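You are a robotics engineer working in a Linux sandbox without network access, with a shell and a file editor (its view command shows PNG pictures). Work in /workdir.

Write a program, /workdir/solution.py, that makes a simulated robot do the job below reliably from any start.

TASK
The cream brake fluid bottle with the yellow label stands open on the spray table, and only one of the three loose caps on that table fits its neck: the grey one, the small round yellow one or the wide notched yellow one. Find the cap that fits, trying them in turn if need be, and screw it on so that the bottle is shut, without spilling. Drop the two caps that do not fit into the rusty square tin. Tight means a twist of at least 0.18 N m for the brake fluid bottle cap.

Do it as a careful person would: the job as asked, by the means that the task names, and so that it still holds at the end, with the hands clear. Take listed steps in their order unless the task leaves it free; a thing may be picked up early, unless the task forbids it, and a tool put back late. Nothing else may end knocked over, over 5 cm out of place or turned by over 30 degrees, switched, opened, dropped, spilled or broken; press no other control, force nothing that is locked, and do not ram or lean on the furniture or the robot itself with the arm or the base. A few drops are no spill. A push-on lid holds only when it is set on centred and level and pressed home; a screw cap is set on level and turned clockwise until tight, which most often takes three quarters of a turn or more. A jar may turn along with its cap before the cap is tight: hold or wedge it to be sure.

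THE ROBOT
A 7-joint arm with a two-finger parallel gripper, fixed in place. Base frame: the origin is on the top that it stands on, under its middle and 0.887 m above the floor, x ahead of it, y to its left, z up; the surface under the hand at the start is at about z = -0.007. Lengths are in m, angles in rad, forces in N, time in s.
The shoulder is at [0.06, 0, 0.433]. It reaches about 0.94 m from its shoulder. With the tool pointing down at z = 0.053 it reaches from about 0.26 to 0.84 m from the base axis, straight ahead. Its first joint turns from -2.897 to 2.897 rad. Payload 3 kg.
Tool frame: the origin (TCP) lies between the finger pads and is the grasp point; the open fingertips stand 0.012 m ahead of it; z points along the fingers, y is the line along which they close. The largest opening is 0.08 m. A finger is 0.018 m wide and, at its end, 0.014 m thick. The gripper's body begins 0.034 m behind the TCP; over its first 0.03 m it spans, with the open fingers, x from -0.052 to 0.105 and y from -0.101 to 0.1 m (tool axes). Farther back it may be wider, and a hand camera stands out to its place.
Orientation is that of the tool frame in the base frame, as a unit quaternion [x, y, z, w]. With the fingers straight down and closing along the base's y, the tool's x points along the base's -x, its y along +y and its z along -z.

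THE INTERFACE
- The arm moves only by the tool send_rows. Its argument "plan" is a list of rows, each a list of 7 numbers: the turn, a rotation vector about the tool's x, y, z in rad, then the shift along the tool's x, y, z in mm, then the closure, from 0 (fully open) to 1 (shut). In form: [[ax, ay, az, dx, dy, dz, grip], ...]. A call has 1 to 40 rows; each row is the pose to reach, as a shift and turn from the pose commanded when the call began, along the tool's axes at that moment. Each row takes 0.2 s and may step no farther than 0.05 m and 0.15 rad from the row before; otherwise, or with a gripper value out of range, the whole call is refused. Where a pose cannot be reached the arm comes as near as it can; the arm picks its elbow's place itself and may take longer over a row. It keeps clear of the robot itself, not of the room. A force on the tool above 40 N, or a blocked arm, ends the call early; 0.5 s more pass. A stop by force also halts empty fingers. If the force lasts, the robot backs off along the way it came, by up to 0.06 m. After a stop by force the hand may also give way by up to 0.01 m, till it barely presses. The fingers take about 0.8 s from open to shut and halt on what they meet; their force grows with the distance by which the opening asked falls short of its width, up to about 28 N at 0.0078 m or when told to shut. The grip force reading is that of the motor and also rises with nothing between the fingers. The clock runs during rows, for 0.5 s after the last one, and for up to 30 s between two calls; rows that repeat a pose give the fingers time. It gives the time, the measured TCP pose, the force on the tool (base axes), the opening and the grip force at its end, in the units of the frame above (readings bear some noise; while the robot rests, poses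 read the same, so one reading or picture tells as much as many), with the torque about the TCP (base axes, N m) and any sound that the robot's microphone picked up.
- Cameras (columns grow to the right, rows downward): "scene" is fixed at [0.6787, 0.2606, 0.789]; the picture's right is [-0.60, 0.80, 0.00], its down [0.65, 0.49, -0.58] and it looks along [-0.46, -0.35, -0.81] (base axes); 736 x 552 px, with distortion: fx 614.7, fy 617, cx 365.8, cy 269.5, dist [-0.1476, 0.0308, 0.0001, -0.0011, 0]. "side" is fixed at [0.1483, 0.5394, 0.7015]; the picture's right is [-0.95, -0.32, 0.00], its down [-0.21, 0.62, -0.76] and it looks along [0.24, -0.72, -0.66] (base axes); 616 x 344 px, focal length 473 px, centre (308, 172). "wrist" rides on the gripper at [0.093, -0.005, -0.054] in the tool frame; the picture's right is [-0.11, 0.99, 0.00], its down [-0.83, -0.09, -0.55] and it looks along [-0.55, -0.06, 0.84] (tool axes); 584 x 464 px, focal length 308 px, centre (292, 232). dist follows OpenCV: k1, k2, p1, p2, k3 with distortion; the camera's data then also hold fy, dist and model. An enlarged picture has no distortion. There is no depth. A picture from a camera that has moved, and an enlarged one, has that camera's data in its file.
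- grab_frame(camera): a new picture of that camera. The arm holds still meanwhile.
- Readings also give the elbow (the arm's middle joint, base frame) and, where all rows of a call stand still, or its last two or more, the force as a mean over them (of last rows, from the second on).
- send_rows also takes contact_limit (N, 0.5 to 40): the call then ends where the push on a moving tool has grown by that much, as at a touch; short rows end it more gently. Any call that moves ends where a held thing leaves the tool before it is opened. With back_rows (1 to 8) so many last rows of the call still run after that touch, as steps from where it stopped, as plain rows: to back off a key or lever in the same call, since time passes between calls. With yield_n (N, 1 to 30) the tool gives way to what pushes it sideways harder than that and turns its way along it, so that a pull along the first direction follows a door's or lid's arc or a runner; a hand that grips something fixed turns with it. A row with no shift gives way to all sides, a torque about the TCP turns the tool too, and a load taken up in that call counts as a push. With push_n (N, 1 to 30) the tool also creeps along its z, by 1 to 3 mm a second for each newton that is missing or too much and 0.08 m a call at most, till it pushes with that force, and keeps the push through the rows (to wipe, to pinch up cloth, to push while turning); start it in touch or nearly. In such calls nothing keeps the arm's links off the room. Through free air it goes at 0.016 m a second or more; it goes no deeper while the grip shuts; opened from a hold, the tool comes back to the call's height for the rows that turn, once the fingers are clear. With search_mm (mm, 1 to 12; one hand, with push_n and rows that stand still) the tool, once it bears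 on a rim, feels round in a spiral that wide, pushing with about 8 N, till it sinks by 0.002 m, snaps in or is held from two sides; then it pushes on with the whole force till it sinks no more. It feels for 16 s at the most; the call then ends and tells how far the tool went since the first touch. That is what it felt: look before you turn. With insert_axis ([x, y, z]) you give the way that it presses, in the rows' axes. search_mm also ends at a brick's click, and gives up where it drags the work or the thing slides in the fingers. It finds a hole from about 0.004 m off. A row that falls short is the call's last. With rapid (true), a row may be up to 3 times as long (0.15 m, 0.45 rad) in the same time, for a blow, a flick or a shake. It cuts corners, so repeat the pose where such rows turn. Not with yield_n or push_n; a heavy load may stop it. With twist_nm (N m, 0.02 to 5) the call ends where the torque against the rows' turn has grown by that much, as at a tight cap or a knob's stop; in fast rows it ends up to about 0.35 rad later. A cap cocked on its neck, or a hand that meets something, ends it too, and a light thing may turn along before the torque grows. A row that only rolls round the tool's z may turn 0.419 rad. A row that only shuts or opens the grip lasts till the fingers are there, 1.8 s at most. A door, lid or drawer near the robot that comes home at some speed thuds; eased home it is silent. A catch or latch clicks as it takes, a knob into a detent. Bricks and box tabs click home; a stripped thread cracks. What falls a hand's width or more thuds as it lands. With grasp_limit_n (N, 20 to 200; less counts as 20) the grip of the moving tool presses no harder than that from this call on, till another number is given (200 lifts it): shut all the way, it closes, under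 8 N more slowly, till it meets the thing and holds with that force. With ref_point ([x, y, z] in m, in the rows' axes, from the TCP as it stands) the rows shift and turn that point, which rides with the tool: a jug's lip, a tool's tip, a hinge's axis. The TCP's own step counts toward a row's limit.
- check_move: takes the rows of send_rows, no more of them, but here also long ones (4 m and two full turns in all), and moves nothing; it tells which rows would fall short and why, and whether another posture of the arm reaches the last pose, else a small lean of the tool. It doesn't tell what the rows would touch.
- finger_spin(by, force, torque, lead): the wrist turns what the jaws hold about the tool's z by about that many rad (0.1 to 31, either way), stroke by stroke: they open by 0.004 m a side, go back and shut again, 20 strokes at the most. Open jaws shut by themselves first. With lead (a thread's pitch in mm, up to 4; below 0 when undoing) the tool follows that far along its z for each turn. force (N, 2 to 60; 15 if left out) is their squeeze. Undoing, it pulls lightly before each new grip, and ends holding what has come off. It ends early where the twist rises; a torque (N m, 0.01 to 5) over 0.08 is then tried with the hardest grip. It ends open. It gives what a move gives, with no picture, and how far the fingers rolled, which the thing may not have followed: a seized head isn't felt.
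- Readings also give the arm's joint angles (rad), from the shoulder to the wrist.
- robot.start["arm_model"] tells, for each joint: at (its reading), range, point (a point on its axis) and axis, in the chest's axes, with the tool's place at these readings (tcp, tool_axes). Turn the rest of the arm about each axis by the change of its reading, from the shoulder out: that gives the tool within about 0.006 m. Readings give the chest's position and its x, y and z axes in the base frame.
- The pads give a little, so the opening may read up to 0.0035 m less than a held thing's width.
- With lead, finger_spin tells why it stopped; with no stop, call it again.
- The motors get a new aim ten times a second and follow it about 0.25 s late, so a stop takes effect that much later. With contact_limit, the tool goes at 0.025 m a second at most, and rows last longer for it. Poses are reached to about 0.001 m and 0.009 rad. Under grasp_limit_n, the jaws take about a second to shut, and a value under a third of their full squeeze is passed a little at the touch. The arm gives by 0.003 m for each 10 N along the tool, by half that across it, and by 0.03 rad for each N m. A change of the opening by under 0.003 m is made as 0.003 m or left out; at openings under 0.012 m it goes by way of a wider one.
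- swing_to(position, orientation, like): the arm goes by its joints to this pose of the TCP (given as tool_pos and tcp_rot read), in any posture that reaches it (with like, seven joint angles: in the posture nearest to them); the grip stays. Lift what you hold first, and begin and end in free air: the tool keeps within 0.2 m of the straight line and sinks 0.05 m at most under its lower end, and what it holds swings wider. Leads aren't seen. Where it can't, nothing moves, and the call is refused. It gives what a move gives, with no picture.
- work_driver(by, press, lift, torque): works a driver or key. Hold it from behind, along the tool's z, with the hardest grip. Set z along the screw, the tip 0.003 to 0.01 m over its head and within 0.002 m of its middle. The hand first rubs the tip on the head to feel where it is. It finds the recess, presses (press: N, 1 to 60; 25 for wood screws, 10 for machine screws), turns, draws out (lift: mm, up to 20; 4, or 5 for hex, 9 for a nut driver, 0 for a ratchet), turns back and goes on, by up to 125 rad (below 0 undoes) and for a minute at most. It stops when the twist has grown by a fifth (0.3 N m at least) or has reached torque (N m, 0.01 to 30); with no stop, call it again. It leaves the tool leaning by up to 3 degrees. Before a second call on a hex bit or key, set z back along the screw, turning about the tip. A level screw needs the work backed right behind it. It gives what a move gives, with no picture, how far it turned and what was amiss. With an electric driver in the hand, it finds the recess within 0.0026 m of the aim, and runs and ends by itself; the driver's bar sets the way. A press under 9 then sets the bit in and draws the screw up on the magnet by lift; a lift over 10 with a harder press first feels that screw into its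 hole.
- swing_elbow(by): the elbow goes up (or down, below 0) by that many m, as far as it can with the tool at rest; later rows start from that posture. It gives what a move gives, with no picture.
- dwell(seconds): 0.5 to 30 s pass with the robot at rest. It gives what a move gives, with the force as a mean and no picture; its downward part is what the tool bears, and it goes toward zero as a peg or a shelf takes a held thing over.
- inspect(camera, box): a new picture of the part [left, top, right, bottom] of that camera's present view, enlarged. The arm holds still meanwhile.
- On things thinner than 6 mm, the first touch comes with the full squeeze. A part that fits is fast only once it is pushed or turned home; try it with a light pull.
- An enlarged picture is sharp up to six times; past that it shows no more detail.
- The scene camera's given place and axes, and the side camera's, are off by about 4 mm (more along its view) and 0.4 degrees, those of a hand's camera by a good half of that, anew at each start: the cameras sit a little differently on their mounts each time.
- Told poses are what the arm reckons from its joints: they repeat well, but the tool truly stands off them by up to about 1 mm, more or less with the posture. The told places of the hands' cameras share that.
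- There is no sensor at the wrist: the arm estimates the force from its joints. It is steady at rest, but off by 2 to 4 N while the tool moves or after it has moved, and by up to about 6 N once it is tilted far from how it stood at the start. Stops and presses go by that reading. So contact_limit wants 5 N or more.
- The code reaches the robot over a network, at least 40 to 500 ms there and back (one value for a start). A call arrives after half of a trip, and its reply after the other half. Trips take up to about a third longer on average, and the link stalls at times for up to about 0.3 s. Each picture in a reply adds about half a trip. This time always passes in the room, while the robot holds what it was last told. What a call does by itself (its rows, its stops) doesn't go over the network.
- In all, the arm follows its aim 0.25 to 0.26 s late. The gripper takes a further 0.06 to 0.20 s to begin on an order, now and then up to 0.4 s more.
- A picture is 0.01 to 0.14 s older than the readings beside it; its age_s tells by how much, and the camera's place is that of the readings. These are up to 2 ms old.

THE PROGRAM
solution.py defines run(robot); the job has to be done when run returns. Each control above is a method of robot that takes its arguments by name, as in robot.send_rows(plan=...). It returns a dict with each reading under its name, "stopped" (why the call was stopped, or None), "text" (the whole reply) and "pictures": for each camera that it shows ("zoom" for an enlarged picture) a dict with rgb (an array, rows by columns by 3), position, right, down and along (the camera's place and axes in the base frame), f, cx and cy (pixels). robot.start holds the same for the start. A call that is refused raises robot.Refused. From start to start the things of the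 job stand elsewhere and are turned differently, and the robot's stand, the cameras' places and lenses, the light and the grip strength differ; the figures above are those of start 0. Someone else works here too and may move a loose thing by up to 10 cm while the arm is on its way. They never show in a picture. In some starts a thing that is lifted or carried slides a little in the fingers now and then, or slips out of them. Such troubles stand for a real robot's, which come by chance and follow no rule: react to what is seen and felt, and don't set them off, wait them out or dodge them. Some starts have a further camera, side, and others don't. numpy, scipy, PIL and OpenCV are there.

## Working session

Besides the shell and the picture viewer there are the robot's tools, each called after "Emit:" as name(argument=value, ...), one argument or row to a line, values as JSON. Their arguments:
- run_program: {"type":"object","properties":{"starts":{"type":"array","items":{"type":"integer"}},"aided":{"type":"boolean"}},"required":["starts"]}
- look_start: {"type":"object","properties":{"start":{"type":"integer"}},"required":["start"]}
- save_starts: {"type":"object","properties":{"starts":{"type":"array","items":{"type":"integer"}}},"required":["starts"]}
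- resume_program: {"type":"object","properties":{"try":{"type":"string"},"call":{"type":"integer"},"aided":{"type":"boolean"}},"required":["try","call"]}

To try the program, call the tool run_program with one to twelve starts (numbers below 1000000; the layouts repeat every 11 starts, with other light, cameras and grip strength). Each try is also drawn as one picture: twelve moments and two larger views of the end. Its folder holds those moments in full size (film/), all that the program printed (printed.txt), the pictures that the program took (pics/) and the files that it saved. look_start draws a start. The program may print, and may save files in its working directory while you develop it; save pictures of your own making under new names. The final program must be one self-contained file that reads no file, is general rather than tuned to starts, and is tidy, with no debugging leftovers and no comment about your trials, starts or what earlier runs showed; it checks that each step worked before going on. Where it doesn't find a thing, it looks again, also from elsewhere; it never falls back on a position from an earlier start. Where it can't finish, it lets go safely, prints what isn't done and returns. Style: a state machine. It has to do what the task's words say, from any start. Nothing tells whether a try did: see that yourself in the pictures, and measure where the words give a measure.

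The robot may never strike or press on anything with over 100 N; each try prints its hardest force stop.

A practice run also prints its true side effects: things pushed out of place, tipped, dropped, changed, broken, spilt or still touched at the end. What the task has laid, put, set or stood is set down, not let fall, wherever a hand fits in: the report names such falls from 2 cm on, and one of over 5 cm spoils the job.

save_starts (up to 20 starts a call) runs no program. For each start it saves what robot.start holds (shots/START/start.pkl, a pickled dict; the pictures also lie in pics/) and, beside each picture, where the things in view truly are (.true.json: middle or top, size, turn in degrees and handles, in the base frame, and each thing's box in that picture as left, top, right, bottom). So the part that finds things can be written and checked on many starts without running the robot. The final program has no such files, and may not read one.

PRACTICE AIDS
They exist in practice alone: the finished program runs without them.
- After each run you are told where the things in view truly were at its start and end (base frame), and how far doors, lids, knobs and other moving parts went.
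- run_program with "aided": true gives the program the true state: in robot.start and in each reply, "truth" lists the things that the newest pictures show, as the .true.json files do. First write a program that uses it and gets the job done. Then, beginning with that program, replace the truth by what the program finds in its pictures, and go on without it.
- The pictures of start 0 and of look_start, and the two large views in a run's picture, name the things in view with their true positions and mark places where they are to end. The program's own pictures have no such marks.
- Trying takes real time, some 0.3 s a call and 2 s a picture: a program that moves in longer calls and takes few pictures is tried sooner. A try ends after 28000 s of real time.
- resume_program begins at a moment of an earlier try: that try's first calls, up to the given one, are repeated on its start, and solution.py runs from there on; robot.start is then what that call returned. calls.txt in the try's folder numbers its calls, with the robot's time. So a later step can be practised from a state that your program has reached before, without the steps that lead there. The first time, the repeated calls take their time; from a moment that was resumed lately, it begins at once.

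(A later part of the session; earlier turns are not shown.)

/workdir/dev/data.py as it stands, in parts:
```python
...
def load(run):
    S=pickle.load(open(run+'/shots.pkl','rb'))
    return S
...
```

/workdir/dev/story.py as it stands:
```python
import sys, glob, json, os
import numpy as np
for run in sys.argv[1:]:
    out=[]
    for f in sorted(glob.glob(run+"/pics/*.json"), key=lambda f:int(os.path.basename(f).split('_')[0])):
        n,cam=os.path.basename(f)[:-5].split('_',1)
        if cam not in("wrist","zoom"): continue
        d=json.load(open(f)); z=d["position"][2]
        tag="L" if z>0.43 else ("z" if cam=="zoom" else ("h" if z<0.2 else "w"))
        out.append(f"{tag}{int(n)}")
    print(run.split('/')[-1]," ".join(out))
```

View /tmp/s1.png

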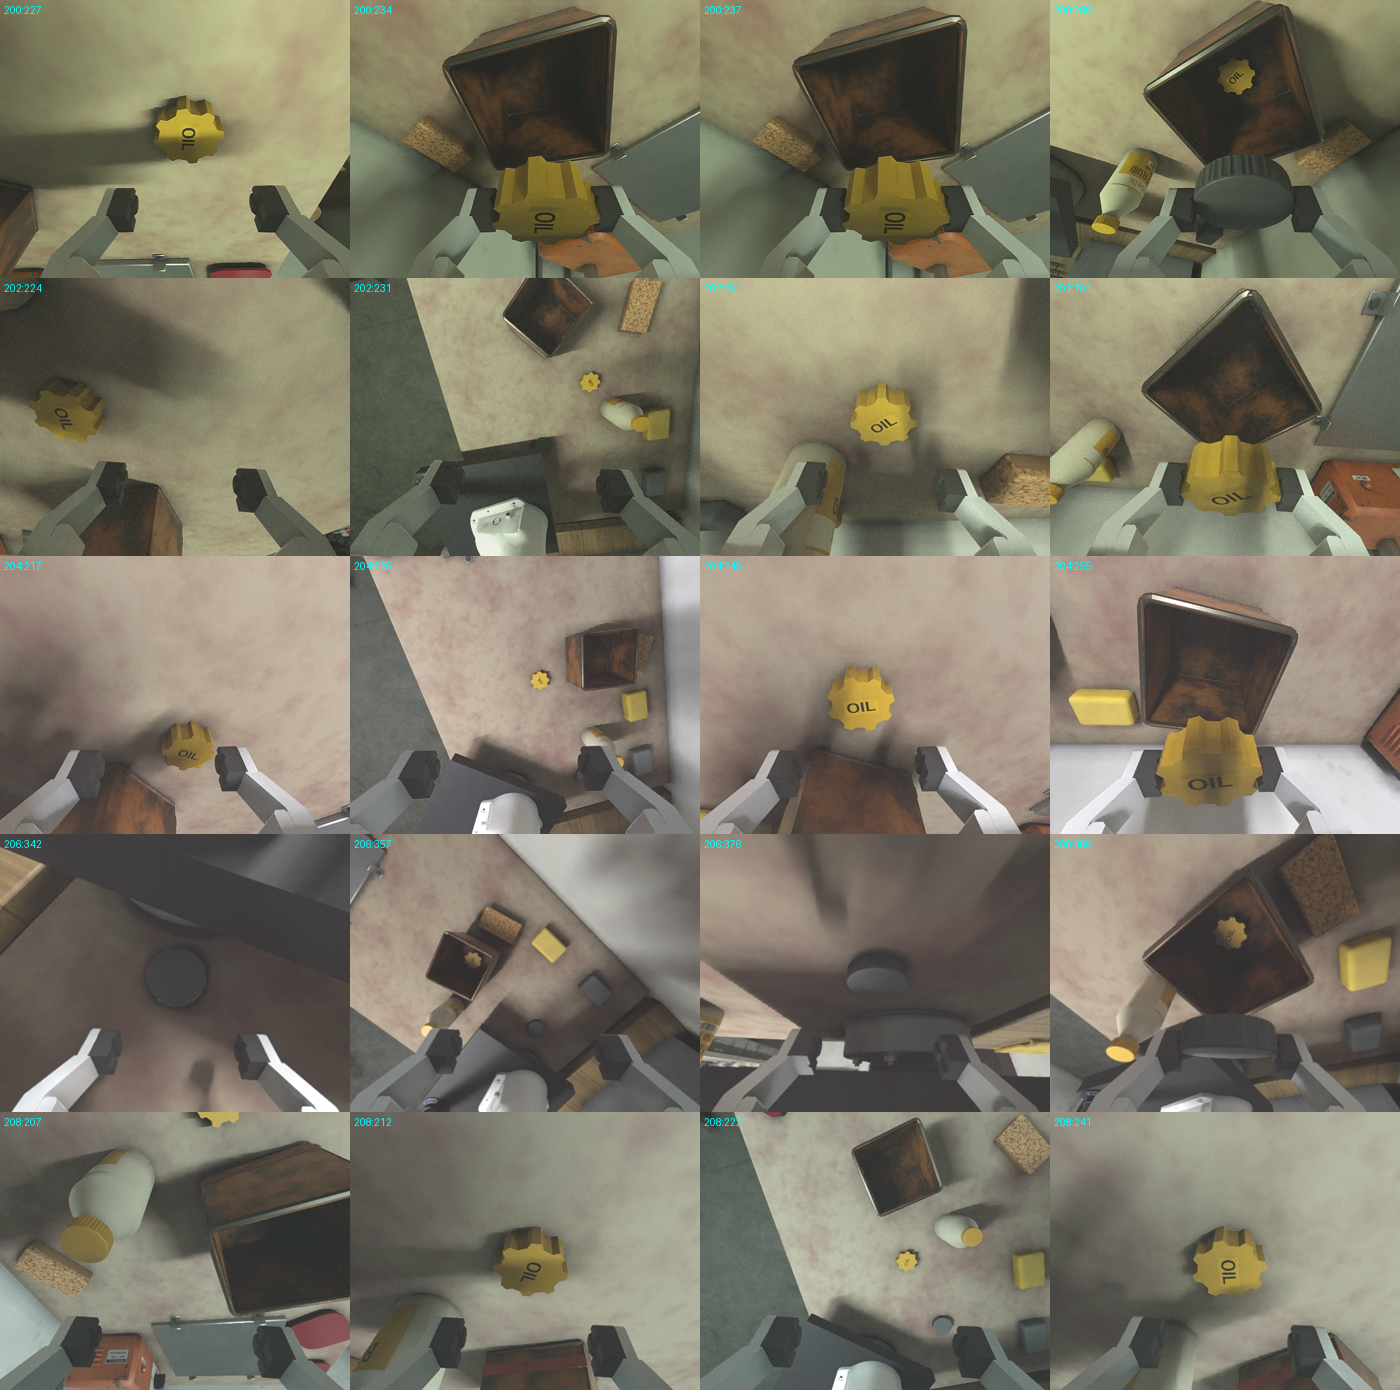

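View /tmp/s2.png

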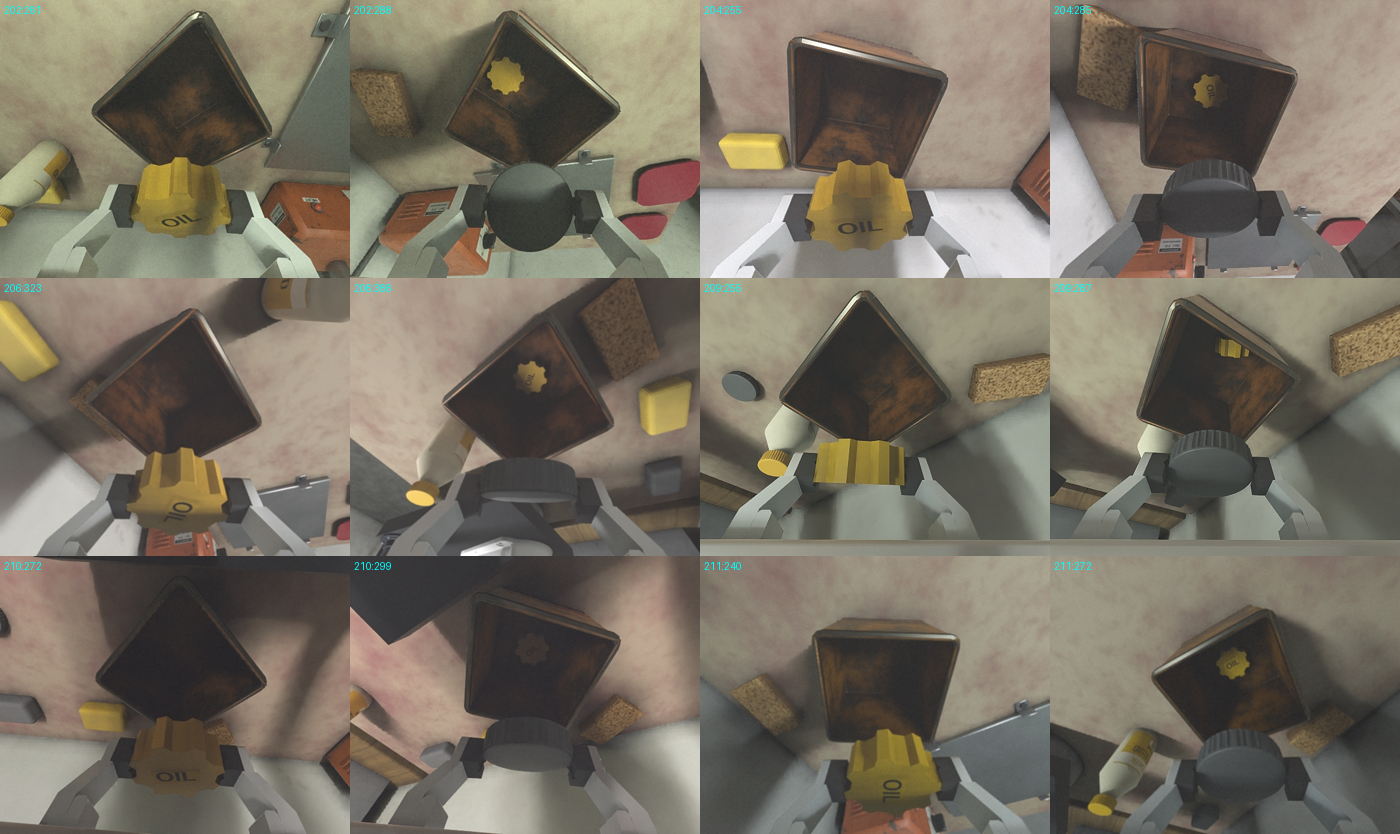

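```bash
cd /workdir && python - <<'E'
from PIL import Image, ImageDraw
import json, glob, os, numpy as np
tins={202:[0.212,0.526,0.09],209:[0.492,0.033,0.09]}
tiles=[]
for s,first in ((202,296),(209,295)):
    row=[]
    for f in sorted(glob.glob(f"runs/046_start{s}/pics/*.json")):
        n=int(os.path.basename(f).split('_')[0])
        if n<first: continue
        d=json.load(open(f)); A=np.array([d["right"],d["down"],d["along"]]); p=A@(np.array(tins[s])-d["position"])
        if p[2]<=0: continue
        u,v=p[0]/p[2]*d["f"]+d["cx"],p[1]/p[2]*d["f"]+d["cy"]; r=0.11/p[2]*d["f"]
        im=Image.open(f[:-5]+".png").convert("RGB")
        if not(0<u<im.size[0] and 0<v<im.size[1]): continue
        c=np.asarray(im.crop((int(u-r),int(v-r),int(u+r),int(v+r))).resize((300,300),Image.BICUBIC))/255.
        t=Image.fromarray((np.clip(c*1.6,0,1)**0.7*255).astype(np.uint8)); ImageDraw.Draw(t).text((3,3),f"{s} {os.path.basename(f)[:-5]}",fill=(0,0,255))
        row.append(t)
    tiles.append(row[:6])
out=Image.new("RGB",(1800,600))
for i,r in enumerate(tiles):
    for j,t in enumerate(r): out.paste(t,(300*j,300*i))
out.save("/tmp/s3.png")
E
```

```text
(no output)
```

View /tmp/s3.png

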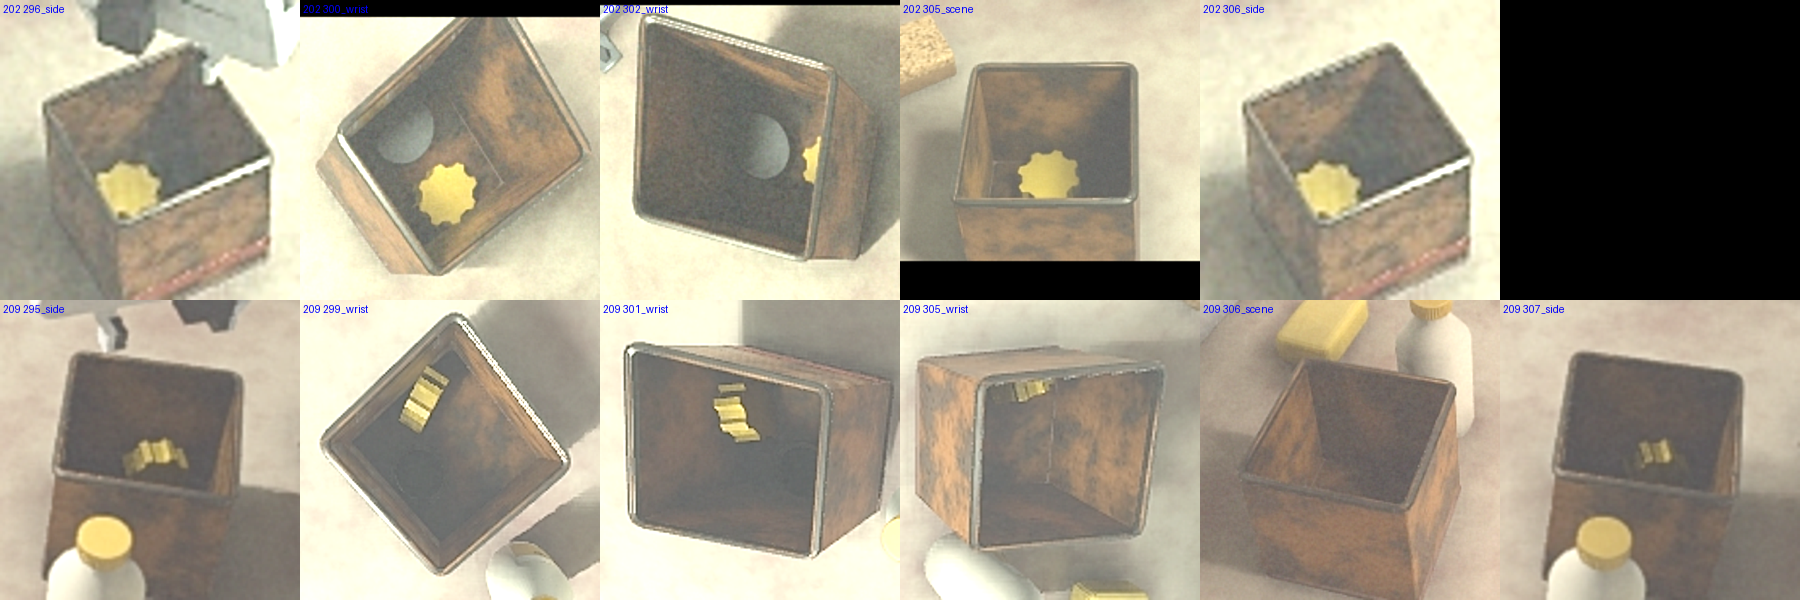

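```bash
cd /workdir && python - <<'E'
from PIL import Image
import json, numpy as np, cv2
ts=[]
for n in (287,299,301):
    f=f"runs/046_start209/pics/{n}_wrist"
    d=json.load(open(f+".json")); A=np.array([d["right"],d["down"],d["along"]]); p=A@(np.array([0.492,0.033,0.0])-d["position"])
    u,v=p[0]/p[2]*d["f"]+d["cx"],p[1]/p[2]*d["f"]+d["cy"]; r=0.1/p[2]*d["f"]
    c=np.asarray(Image.open(f+".png").convert("RGB").crop((int(u-r),int(v-r),int(u+r),int(v+r))),np.float32)
    c=cv2.GaussianBlur(c,(0,0),1.2)
    lo=np.percentile(c,1,axis=(0,1))
    ts.append(cv2.resize(np.clip((c-lo)/16,0,1)*255,(450,450),interpolation=cv2.INTER_LINEAR).astype(np.uint8))
Image.fromarray(np.hstack(ts)).save("/tmp/s4.png")
E
```

```text
(no output)
```

View /tmp/s4.png

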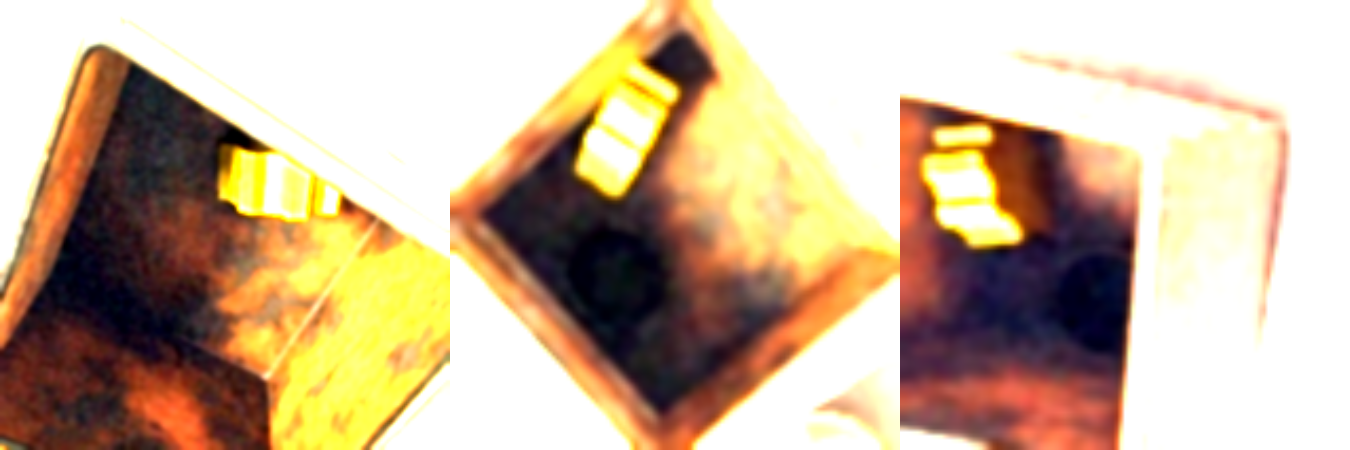

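Emit:
run_program(
  starts=[3001,3002,3003,3004,3005,3006,3007,3008,3009,3010,3011,3012],
)

```text
start 3001: the program ran to its end; ended at 370 s after 285 calls; force stops 0; side effects: none; picture: runs/047_start3001/film.png
truly, at the start (base frame, m): brake fluid bottle middle [0.551, 0.059, 0.071], turned 148.0 degrees; reservoir cap middle [0.272, -0.065, 0.006], turned -89.0 degrees; rusty brush tin middle [0.391, 0.161, 0.061], turned 64.0 degrees; oil filler cap middle [0.268, 0.051, 0.009], turned -61.0 degrees; waxing sponge middle [0.503, -0.159, 0.016]; sanding block middle [0.704, 0.051, 0.014], turned -175.0 degrees
truly, at the end (base frame, m): brake fluid bottle middle [0.55, 0.058, 0.071], turned 119.0 degrees; reservoir cap middle [0.477, 0.161, 0.008], turned -14.0 degrees; rusty brush tin middle [0.461, 0.134, 0.061], turned 64.0 degrees
The small yellow cap is on the bottle, tightened to about 0.21 N m.

start 3002: the program ran to its end; ended at 341 s after 253 calls; force stops 0; side effects: none; picture: runs/047_start3002/film.png
truly, at the start (base frame, m): brake fluid bottle middle [0.485, 0.016, 0.068], turned 45.0 degrees; reservoir cap middle [0.243, -0.121, 0.002], turned -82.0 degrees; rusty brush tin middle [0.428, 0.182, 0.058], turned -38.0 degrees; oil filler cap middle [0.36, 0.063, 0.005], turned 13.0 degrees; primer foam pad middle [0.338, -0.351, 0.013]; brake fluid bottle cap middle [0.242, -0.203, 0.002], turned -20.0 degrees; waxing sponge middle [0.488, -0.217, 0.013]
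truly, at the end (base frame, m): brake fluid bottle middle [0.485, 0.017, 0.068], turned 22.0 degrees; reservoir cap middle [0.429, 0.19, 0.017], turned -14.0 degrees; rusty brush tin middle [0.428, 0.182, 0.058], turned -38.0 degrees; oil filler cap middle [0.424, 0.219, 0.007], turned -42.0 degrees
The small yellow cap is on the bottle, tightened to about 0.22 N m.

start 3003: the program ran to its end; ended at 471 s after 282 calls; force stops 0; side effects: none; picture: runs/047_start3003/film.png
truly, at the start (base frame, m): brake fluid bottle middle [0.391, -0.054, 0.066], turned 56.0 degrees; reservoir cap middle [0.279, -0.032, 0.0], turned 11.0 degrees; rusty brush tin middle [0.492, 0.033, 0.056], turned 50.0 degrees; oil filler cap middle [0.421, 0.113, 0.003], turned 17.0 degrees; waxing sponge middle [0.446, -0.206, 0.011]; sanding block middle [0.727, 0.023, 0.008], turned -165.0 degrees
truly, at the end (base frame, m): brake fluid bottle middle [0.388, -0.053, 0.066], turned 41.0 degrees; reservoir cap middle [0.54, 0.007, 0.022], turned -117.0 degrees; rusty brush tin middle [0.539, 0.003, 0.056], turned 49.0 degrees
The small yellow cap is on the bottle, tightened to about 0.22 N m.

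start 3004: the program ran to its end; ended at 306 s after 247 calls; force stops 0; side effects: none; picture: runs/047_start3004/film.png
truly, at the start (base frame, m): brake fluid bottle middle [0.42, 0.241, 0.07], turned -95.0 degrees; reservoir cap middle [0.332, 0.285, 0.005], turned 123.0 degrees; rusty brush tin middle [0.027, 0.31, 0.06], turned -42.0 degrees; oil filler cap middle [0.25, 0.209, 0.008], turned 154.0 degrees
truly, at the end (base frame, m): brake fluid bottle middle [0.418, 0.24, 0.07], turned -112.0 degrees; reservoir cap middle [0.031, 0.306, 0.027], turned 159.0 degrees; rusty brush tin middle [0.027, 0.31, 0.06], turned -42.0 degrees; oil filler cap middle [0.031, 0.312, 0.01], turned -154.0 degrees; brake fluid bottle cap middle [0.418, 0.24, 0.14], turned -43.0 degrees
The small yellow cap is on the bottle, tightened to about 0.21 N m.

start 3005: the program ran to its end; ended at 339 s after 259 calls; force stops 0; side effects: none; picture: runs/047_start3005/film.png
truly, at the start (base frame, m): brake fluid bottle middle [0.19, -0.23, 0.072], turned 47.0 degrees; reservoir cap middle [0.022, -0.218, 0.007], turned -91.0 degrees; rusty brush tin middle [0.439, -0.324, 0.062], turned -35.0 degrees; oil filler cap middle [0.369, -0.043, 0.01], turned -11.0 degrees
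truly, at the end (base frame, m): brake fluid bottle middle [0.19, -0.23, 0.072], turned 34.0 degrees; reservoir cap middle [0.437, -0.326, 0.029], turned 5.0 degrees; rusty brush tin middle [0.439, -0.324, 0.062], turned -35.0 degrees; oil filler cap middle [0.44, -0.323, 0.012], turned -34.0 degrees; brake fluid bottle cap middle [0.19, -0.23, 0.142], turned 175.0 degrees
truly, parts that move: spray table right drawer slides from 0 (shut) to 336 (open) mm: 0 at the start, 0 to 0 on the way, 0 at the end; infrared lamp timer turns from 0 (shut) to 270 (open) degrees: -0 at the start, -0 to -0 on the way, -0 at the end
The small yellow cap is on the bottle, tightened to about 0.22 N m.

start 3006: the program ran to its end; ended at 487 s after 295 calls; force stops 1, the hardest at 44 N; side effects: none; picture: runs/047_start3006/film.png
truly, at the start (base frame, m): brake fluid bottle middle [0.343, 0.085, 0.07], turned 113.0 degrees; reservoir cap middle [0.186, -0.022, 0.005], turned -45.0 degrees; rusty brush tin middle [0.18, 0.338, 0.06], turned -144.0 degrees; oil filler cap middle [0.323, 0.195, 0.008], turned -99.0 degrees; sanding block middle [0.497, 0.392, 0.013], turned -42.0 degrees; waxing sponge middle [0.5, 0.149, 0.015]
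truly, at the end (base frame, m): brake fluid bottle middle [0.341, 0.087, 0.07], turned 92.0 degrees; reservoir cap middle [0.178, 0.347, 0.019], turned 42.0 degrees; rusty brush tin middle [0.18, 0.337, 0.06], turned -144.0 degrees; oil filler cap middle [0.143, 0.346, 0.01], turned 107.0 degrees; curing oven door middle [0.098, -0.54, 0.178], turned to 0.0 degrees (shut 0.0, open 105.0); brake fluid bottle cap middle [0.341, 0.087, 0.14], turned 48.0 degrees
truly, parts that move: spray table right drawer slides from 0 (shut) to 336 (open) mm: 0 at the start, 0 to 0 on the way, 0 at the end; curing oven door turns from 0 (shut) to 105 (open) degrees: 0 at the start, 0 to 0 on the way, 0 at the end
The small yellow cap is on the bottle, tightened to about 0.26 N m.
Not confirmed: the notched yellow cap slipped by the tin and is not in sight; it has probably fallen in.

start 3007: the program ran to its end; ended at 441 s after 277 calls; force stops 0; side effects: none; picture: runs/047_start3007/film.png
truly, at the start (base frame, m): brake fluid bottle middle [0.375, 0.271, 0.067], turned 128.0 degrees; reservoir cap middle [0.156, 0.187, 0.001], turned -45.0 degrees; rusty brush tin middle [0.212, 0.526, 0.057], turned -140.0 degrees; oil filler cap middle [0.229, 0.321, 0.004], turned 116.0 degrees
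truly, at the end (base frame, m): brake fluid bottle middle [0.373, 0.268, 0.067], turned 108.0 degrees; reservoir cap middle [0.228, 0.513, 0.003], turned -65.0 degrees; rusty brush tin middle [0.211, 0.526, 0.057], turned -140.0 degrees; brake fluid bottle cap middle [0.373, 0.268, 0.137], turned -151.0 degrees; waxing sponge middle [0.489, 0.202, 0.012]; primer foam pad middle [0.485, 0.002, 0.012]
truly, parts that move: infrared lamp timer turns from 0 (shut) to 270 (open) degrees: -0 at the start, -0 to -0 on the way, -0 at the end
The small yellow cap is on the bottle, tightened to about 0.21 N m.

start 3008: the program ran to its end; ended at 335 s after 242 calls; force stops 0; side effects: none; picture: runs/047_start3008/film.png
truly, at the start (base frame, m): brake fluid bottle middle [0.485, -0.046, 0.064], turned 164.0 degrees; reservoir cap middle [0.334, -0.009, -0.002], turned 19.0 degrees; rusty brush tin middle [0.352, 0.131, 0.054], turned -31.0 degrees; oil filler cap middle [0.485, 0.251, 0.001], turned -169.0 degrees; brake fluid bottle cap middle [0.38, -0.063, -0.002], turned -23.0 degrees; sanding block middle [0.704, 0.052, 0.006], turned -83.0 degrees; waxing sponge middle [0.499, -0.145, 0.009]
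truly, at the end (base frame, m): brake fluid bottle middle [0.481, -0.047, 0.064], turned 153.0 degrees; reservoir cap middle [0.357, 0.137, 0.014], turned 43.0 degrees; rusty brush tin middle [0.352, 0.131, 0.054], turned -31.0 degrees; oil filler cap middle [0.373, 0.157, 0.003], turned -175.0 degrees
truly, parts that move: infrared lamp timer turns from 0 (shut) to 270 (open) degrees: -0 at the start, -0 to -0 on the way, -0 at the end
The small yellow cap is on the bottle, tightened to about 0.22 N m.

start 3009: the program ran to its end; ended at 334 s after 252 calls; force stops 0; side effects: none; picture: runs/047_start3009/film.png
truly, at the start (base frame, m): brake fluid bottle middle [0.34, -0.146, 0.066], turned 61.0 degrees; reservoir cap middle [0.208, -0.197, 0.0], turned -12.0 degrees; rusty brush tin middle [0.539, 0.003, 0.056], turned 124.0 degrees; oil filler cap middle [0.359, 0.069, 0.003], turned 67.0 degrees; waxing sponge middle [0.487, -0.201, 0.011]; brake fluid bottle cap middle [0.324, -0.253, 0.0], turned -18.0 degrees; primer foam pad middle [0.34, -0.337, 0.011]; sanding block middle [0.609, -0.111, 0.008], turned -161.0 degrees
truly, at the end (base frame, m): brake fluid bottle middle [0.337, -0.143, 0.066], turned 40.0 degrees; reservoir cap middle [0.538, 0.012, 0.022], turned 42.0 degrees; rusty brush tin middle [0.539, 0.003, 0.056], turned 124.0 degrees
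The small yellow cap is on the bottle, tightened to about 0.22 N m.

start 3010: the program ran to its end; ended at 349 s after 244 calls; force stops 0; side effects: none; picture: runs/047_start3010/film.png
truly, at the start (base frame, m): brake fluid bottle middle [0.448, -0.285, 0.068], turned -83.0 degrees; reservoir cap middle [0.277, -0.153, 0.002], turned -41.0 degrees; rusty brush tin middle [0.49, -0.016, 0.058], turned 104.0 degrees; oil filler cap middle [0.294, 0.035, 0.005], turned 7.0 degrees
truly, at the end (base frame, m): brake fluid bottle middle [0.446, -0.283, 0.068], turned -91.0 degrees; reservoir cap middle [0.449, 0.008, 0.004], turned 78.0 degrees; rusty brush tin middle [0.49, -0.016, 0.058], turned 104.0 degrees; oil filler cap middle [0.487, -0.031, 0.007], turned 96.0 degrees
truly, parts that move: spray table right drawer slides from 0 (shut) to 336 (open) mm: 0 at the start, 0 to 0 on the way, 0 at the end; spray table left drawer slides from 0 (shut) to 336 (open) mm: 0 at the start, 0 to 0 on the way, 0 at the end
The small yellow cap is on the bottle, tightened to about 0.22 N m.

start 3011: the program ran to its end; ended at 430 s after 297 calls; force stops 1, the hardest at 54 N; side effects: none; picture: runs/047_start3011/film.png
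truly, at the start (base frame, m): brake fluid bottle middle [0.093, 0.317, 0.066], turned 137.0 degrees; reservoir cap middle [0.16, 0.038, 0.001], turned 10.0 degrees; rusty brush tin middle [0.263, 0.346, 0.056], turned 99.0 degrees; oil filler cap middle [0.156, 0.49, 0.004], turned 64.0 degrees; sanding block middle [0.396, 0.342, 0.009], turned -80.0 degrees
truly, at the end (base frame, m): brake fluid bottle middle [0.094, 0.315, 0.066], turned 114.0 degrees; reservoir cap middle [0.268, 0.353, 0.018], turned 57.0 degrees; rusty brush tin middle [0.263, 0.346, 0.056], turned 99.0 degrees; brake fluid bottle cap middle [0.094, 0.315, 0.136], turned -98.0 degrees
The small yellow cap is on the bottle, tightened to about 0.21 N m.

start 3012: the program ran to its end; ended at 356 s after 275 calls; force stops 0; side effects: none; picture: runs/047_start3012/film.png
truly, at the start (base frame, m): brake fluid bottle middle [0.551, 0.059, 0.071], turned 148.0 degrees; reservoir cap middle [0.272, -0.065, 0.006], turned -89.0 degrees; rusty brush tin middle [0.391, 0.161, 0.061], turned 64.0 degrees; oil filler cap middle [0.268, 0.051, 0.009], turned -61.0 degrees; waxing sponge middle [0.503, -0.159, 0.016]
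truly, at the end (base frame, m): brake fluid bottle middle [0.549, 0.057, 0.071], turned 132.0 degrees; reservoir cap middle [0.309, 0.222, 0.008], turned 148.0 degrees; rusty brush tin middle [0.315, 0.185, 0.061], turned 63.0 degrees; oil filler cap middle [0.323, 0.168, 0.011], turned 67.0 degrees; brake fluid bottle cap middle [0.549, 0.057, 0.141], turned -160.0 degrees; waxing sponge middle [0.503, -0.159, 0.016]; primer foam pad middle [0.373, -0.311, 0.016]
The small yellow cap is on the bottle, tightened to about 0.21 N m.
```

```bash
cd /workdir && python dev/story.py runs/047_start3* && cmp solution.py runs/047_start3012/solution.py && cmp solution.py runs/046_start200/solution.py && echo same && python - <<'E'
from PIL import Image, ImageDraw
import glob, os, json
W,H=350,278
out=Image.new("RGB",(W*4,H*3)); ends=Image.new("RGB",(400*4,300*3))
for i,s in enumerate(range(3001,3013)):
    fs=[f for f in sorted(glob.glob(f"runs/047_start{s}/pics/*_wrist.json")) if 0.2<json.load(open(f))["position"][2]<0.43]
    im=Image.open(fs[-1][:-5]+".png").convert("RGB").resize((W,H)).point(lambda v:255*(v/255)**0.75)
    ImageDraw.Draw(im).text((4,4),f"{s}:{os.path.basename(fs[-1])[:3]}",fill=(0,0,255))
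    out.paste(im,(W*(i%4),H*(i//4)))
    e=Image.open(f"runs/047_start{s}/film.png").crop((53,600,586,1000)).resize((400,300))
    ImageDraw.Draw(e).text((4,4),str(s),fill=(0,0,255)); ends.paste(e,(400*(i%4),300*(i//4)))
out.save("/tmp/s5.png"); ends.save("/tmp/s6.png")
E
```

```text
047_start3001 w0 L5 L8 L11 w17 w20 z22 z24 z26 z29 z31 z33 z36 w39 h44 h47 z49 z51 z53 w65 w69 z71 z72 z78 w217 w222 h227 L237 L239 L243 w248 h253 h256 w263 w266 w277 h282 h285 w294 w297 L309 L311 L315
047_start3002 w0 L4 L6 L10 w16 w19 z21 z23 z25 z28 z30 z33 z35 w39 h44 h47 z49 z51 z53 w67 w70 z72 z73 z80 w213 w217 h222 h225 w232 w235 w246 h251 h254 w263 w266 L278 L280 L283
047_start3003 w0 L4 L6 L10 w15 w18 z20 z22 z25 z28 z30 z33 z35 w38 h44 h47 z49 z51 z54 w67 w70 z72 z73 z80 w210 w215 h220 L231 L234 L237 L242 w246 h251 h254 w261 w264 w276 h281 h284 w294 w297 L309 L311 L314
047_start3004 w0 L4 L6 L10 w16 w19 z21 z23 z25 z28 z30 z32 z35 w37 h42 h45 z47 z49 z51 w64 w67 z69 z70 z76 w208 w211 h216 h219 w226 w229 w238 h243 h246 w253 w256 L268 L270 L273
047_start3005 L0 L4 L6 L10 w17 w20 z22 z24 z26 z29 z31 z33 z36 w41 h46 h49 z51 z53 z55 w77 w80 z82 z83 z89 w214 w219 h224 h227 w234 w237 w249 h254 h257 w267 w270 L282 L284 L288
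047_start3006 w0 L5 L8 L12 w21 w24 z26 z28 z31 z33 z36 z38 z40 w43 h48 h52 z54 z56 z59 w71 w75 z77 z78 z84 w232 w237 h242 h245 w252 w255 L266 L268 L271 L277 L282 w286 h291 h294 w303 w306 L317 L319 L321 L327 L332
047_start3007 L0 L5 L8 L10 w17 w20 z22 z24 z27 z30 z32 z35 z37 w40 h45 h49 z51 z53 z56 w69 w72 z74 z75 z82 w214 w217 h222 h225 L232 L234 L237 w245 h250 h253 w262 w265 w274 h279 h282 w289 w292 L304 L306 L308
047_start3008 w0 L5 L8 L12 w18 w21 z23 z25 z28 z30 z33 z35 z37 w40 h45 h48 z50 z52 z54 w68 w71 z73 z74 z81 w206 w209 h214 h217 w224 w227 w237 h242 h245 w252 w255 L266 L268 L272
047_start3009 w0 L4 L6 L10 w15 w18 z20 z22 z24 z27 z29 z32 z34 w38 h43 h46 z48 z50 z52 w65 w68 z70 z71 z77 w210 w214 h219 h222 w229 w232 w243 h248 h251 w260 w263 L275 L277 L281
047_start3010 L0 L4 L6 L10 w16 w19 z21 z23 z26 z28 z31 z33 z35 w38 h43 h46 z48 z50 z53 w66 w69 z71 z72 z79 w204 w209 h214 h217 w224 w227 w237 h242 h245 w252 w255 L267 L269 L273
047_start3011 w0 L5 L8 L12 L18 L21 w26 w29 z31 z33 z35 z38 z40 z42 z45 w50 h55 h58 z60 z62 z64 w80 w83 z85 z86 z92 w223 w226 h231 h234 w241 w244 w255 h260 h263 L277 L281 L285 w289 h294 h297 w304 w307 L319 L321 L324
047_start3012 L0 L4 L6 L10 w16 w19 z21 z23 z25 z28 z30 z32 z35 w38 h43 h46 z48 z50 z52 w65 w68 z70 z71 z77 w208 w212 h217 L227 L229 L233 w240 h245 h248 w255 w258 w268 h273 h276 w284 w287 L299 L301 L304
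same
```

View /tmp/s5.png

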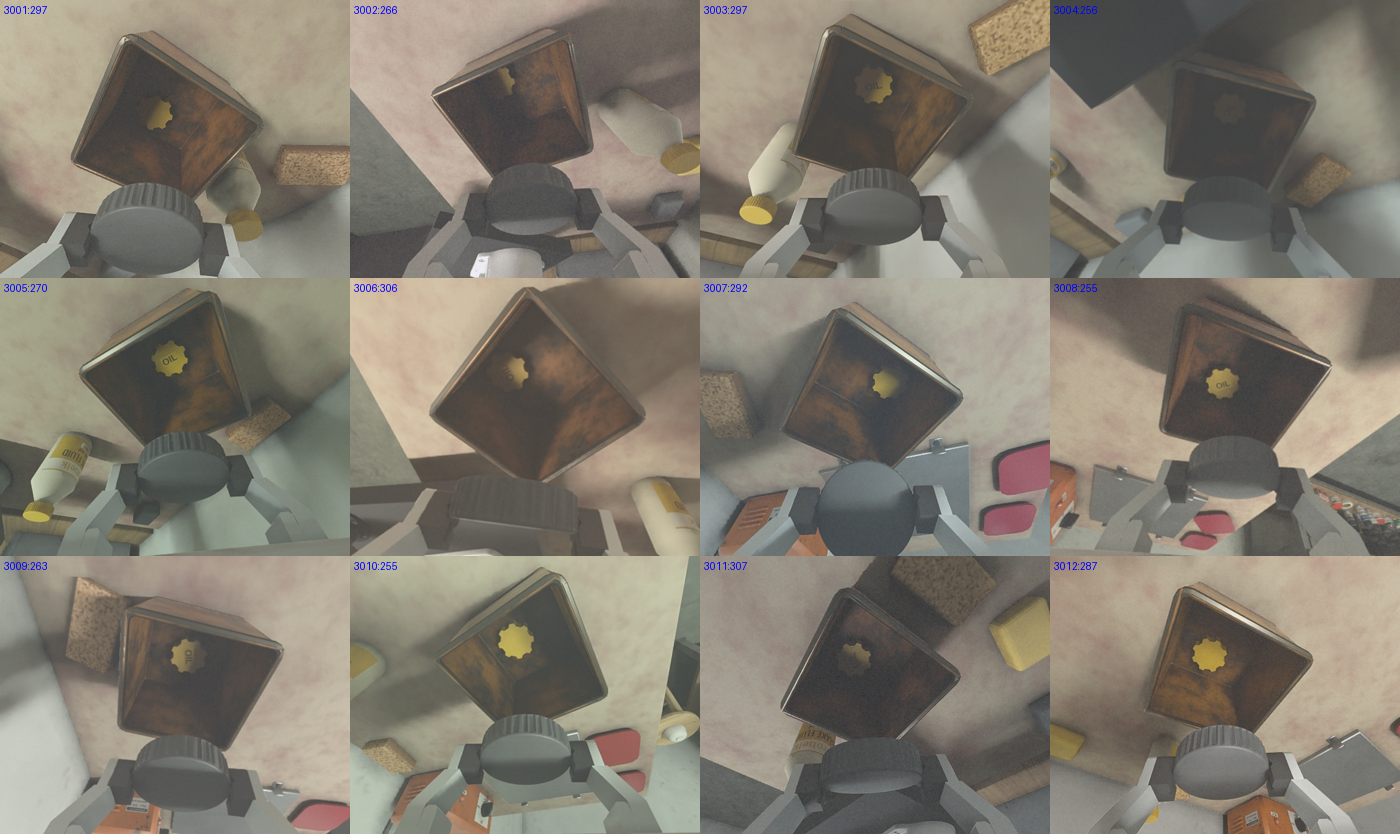

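View /tmp/s6.png

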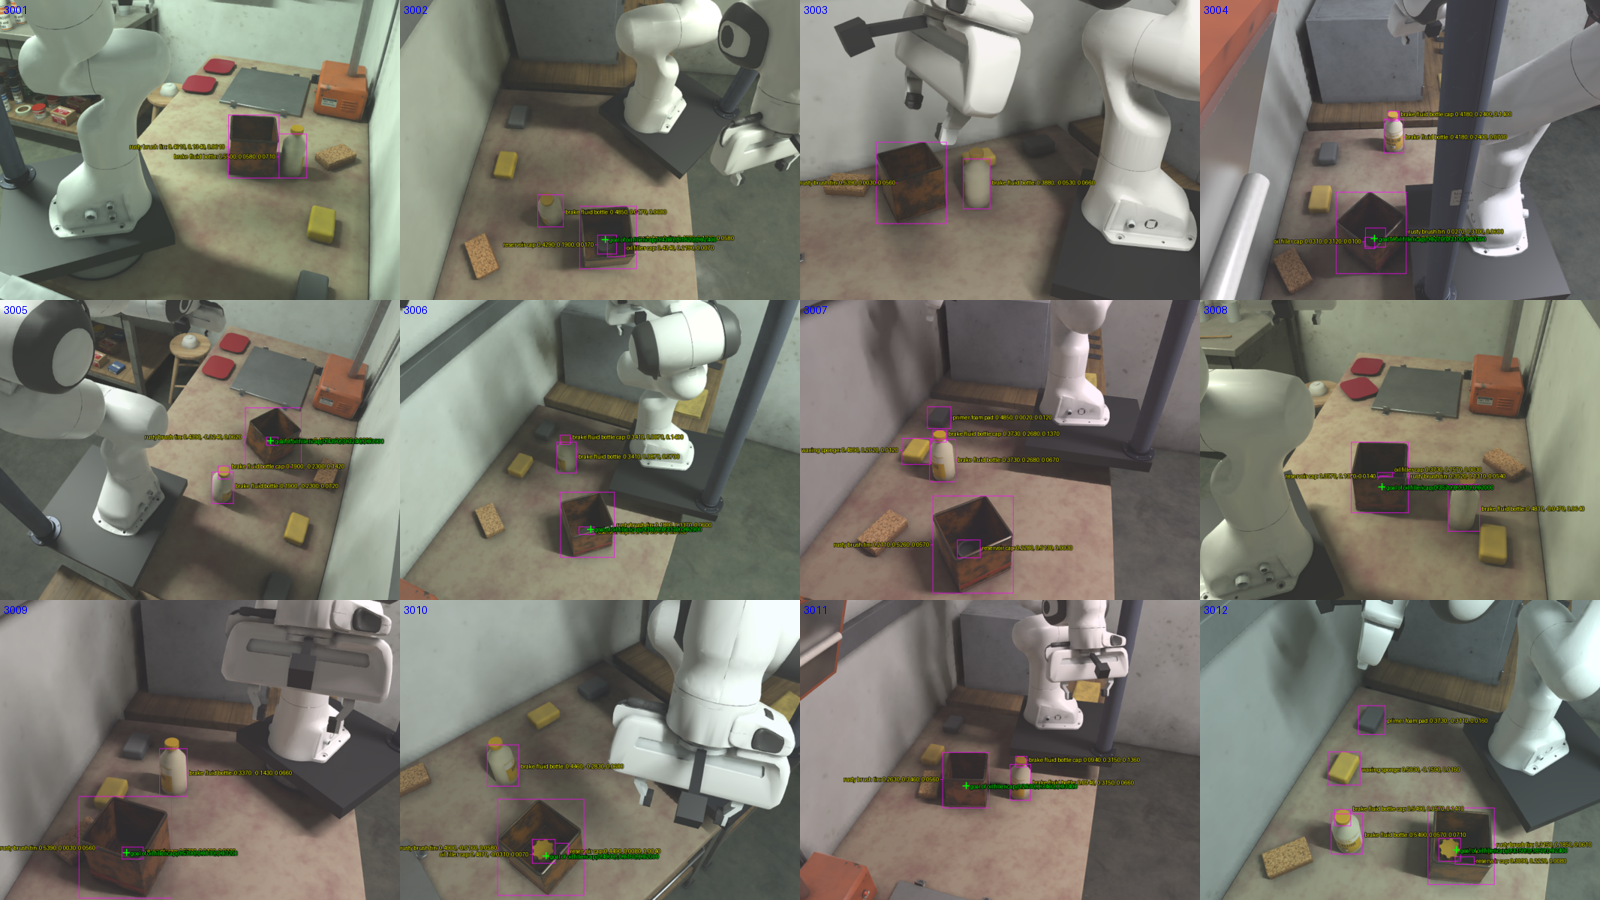

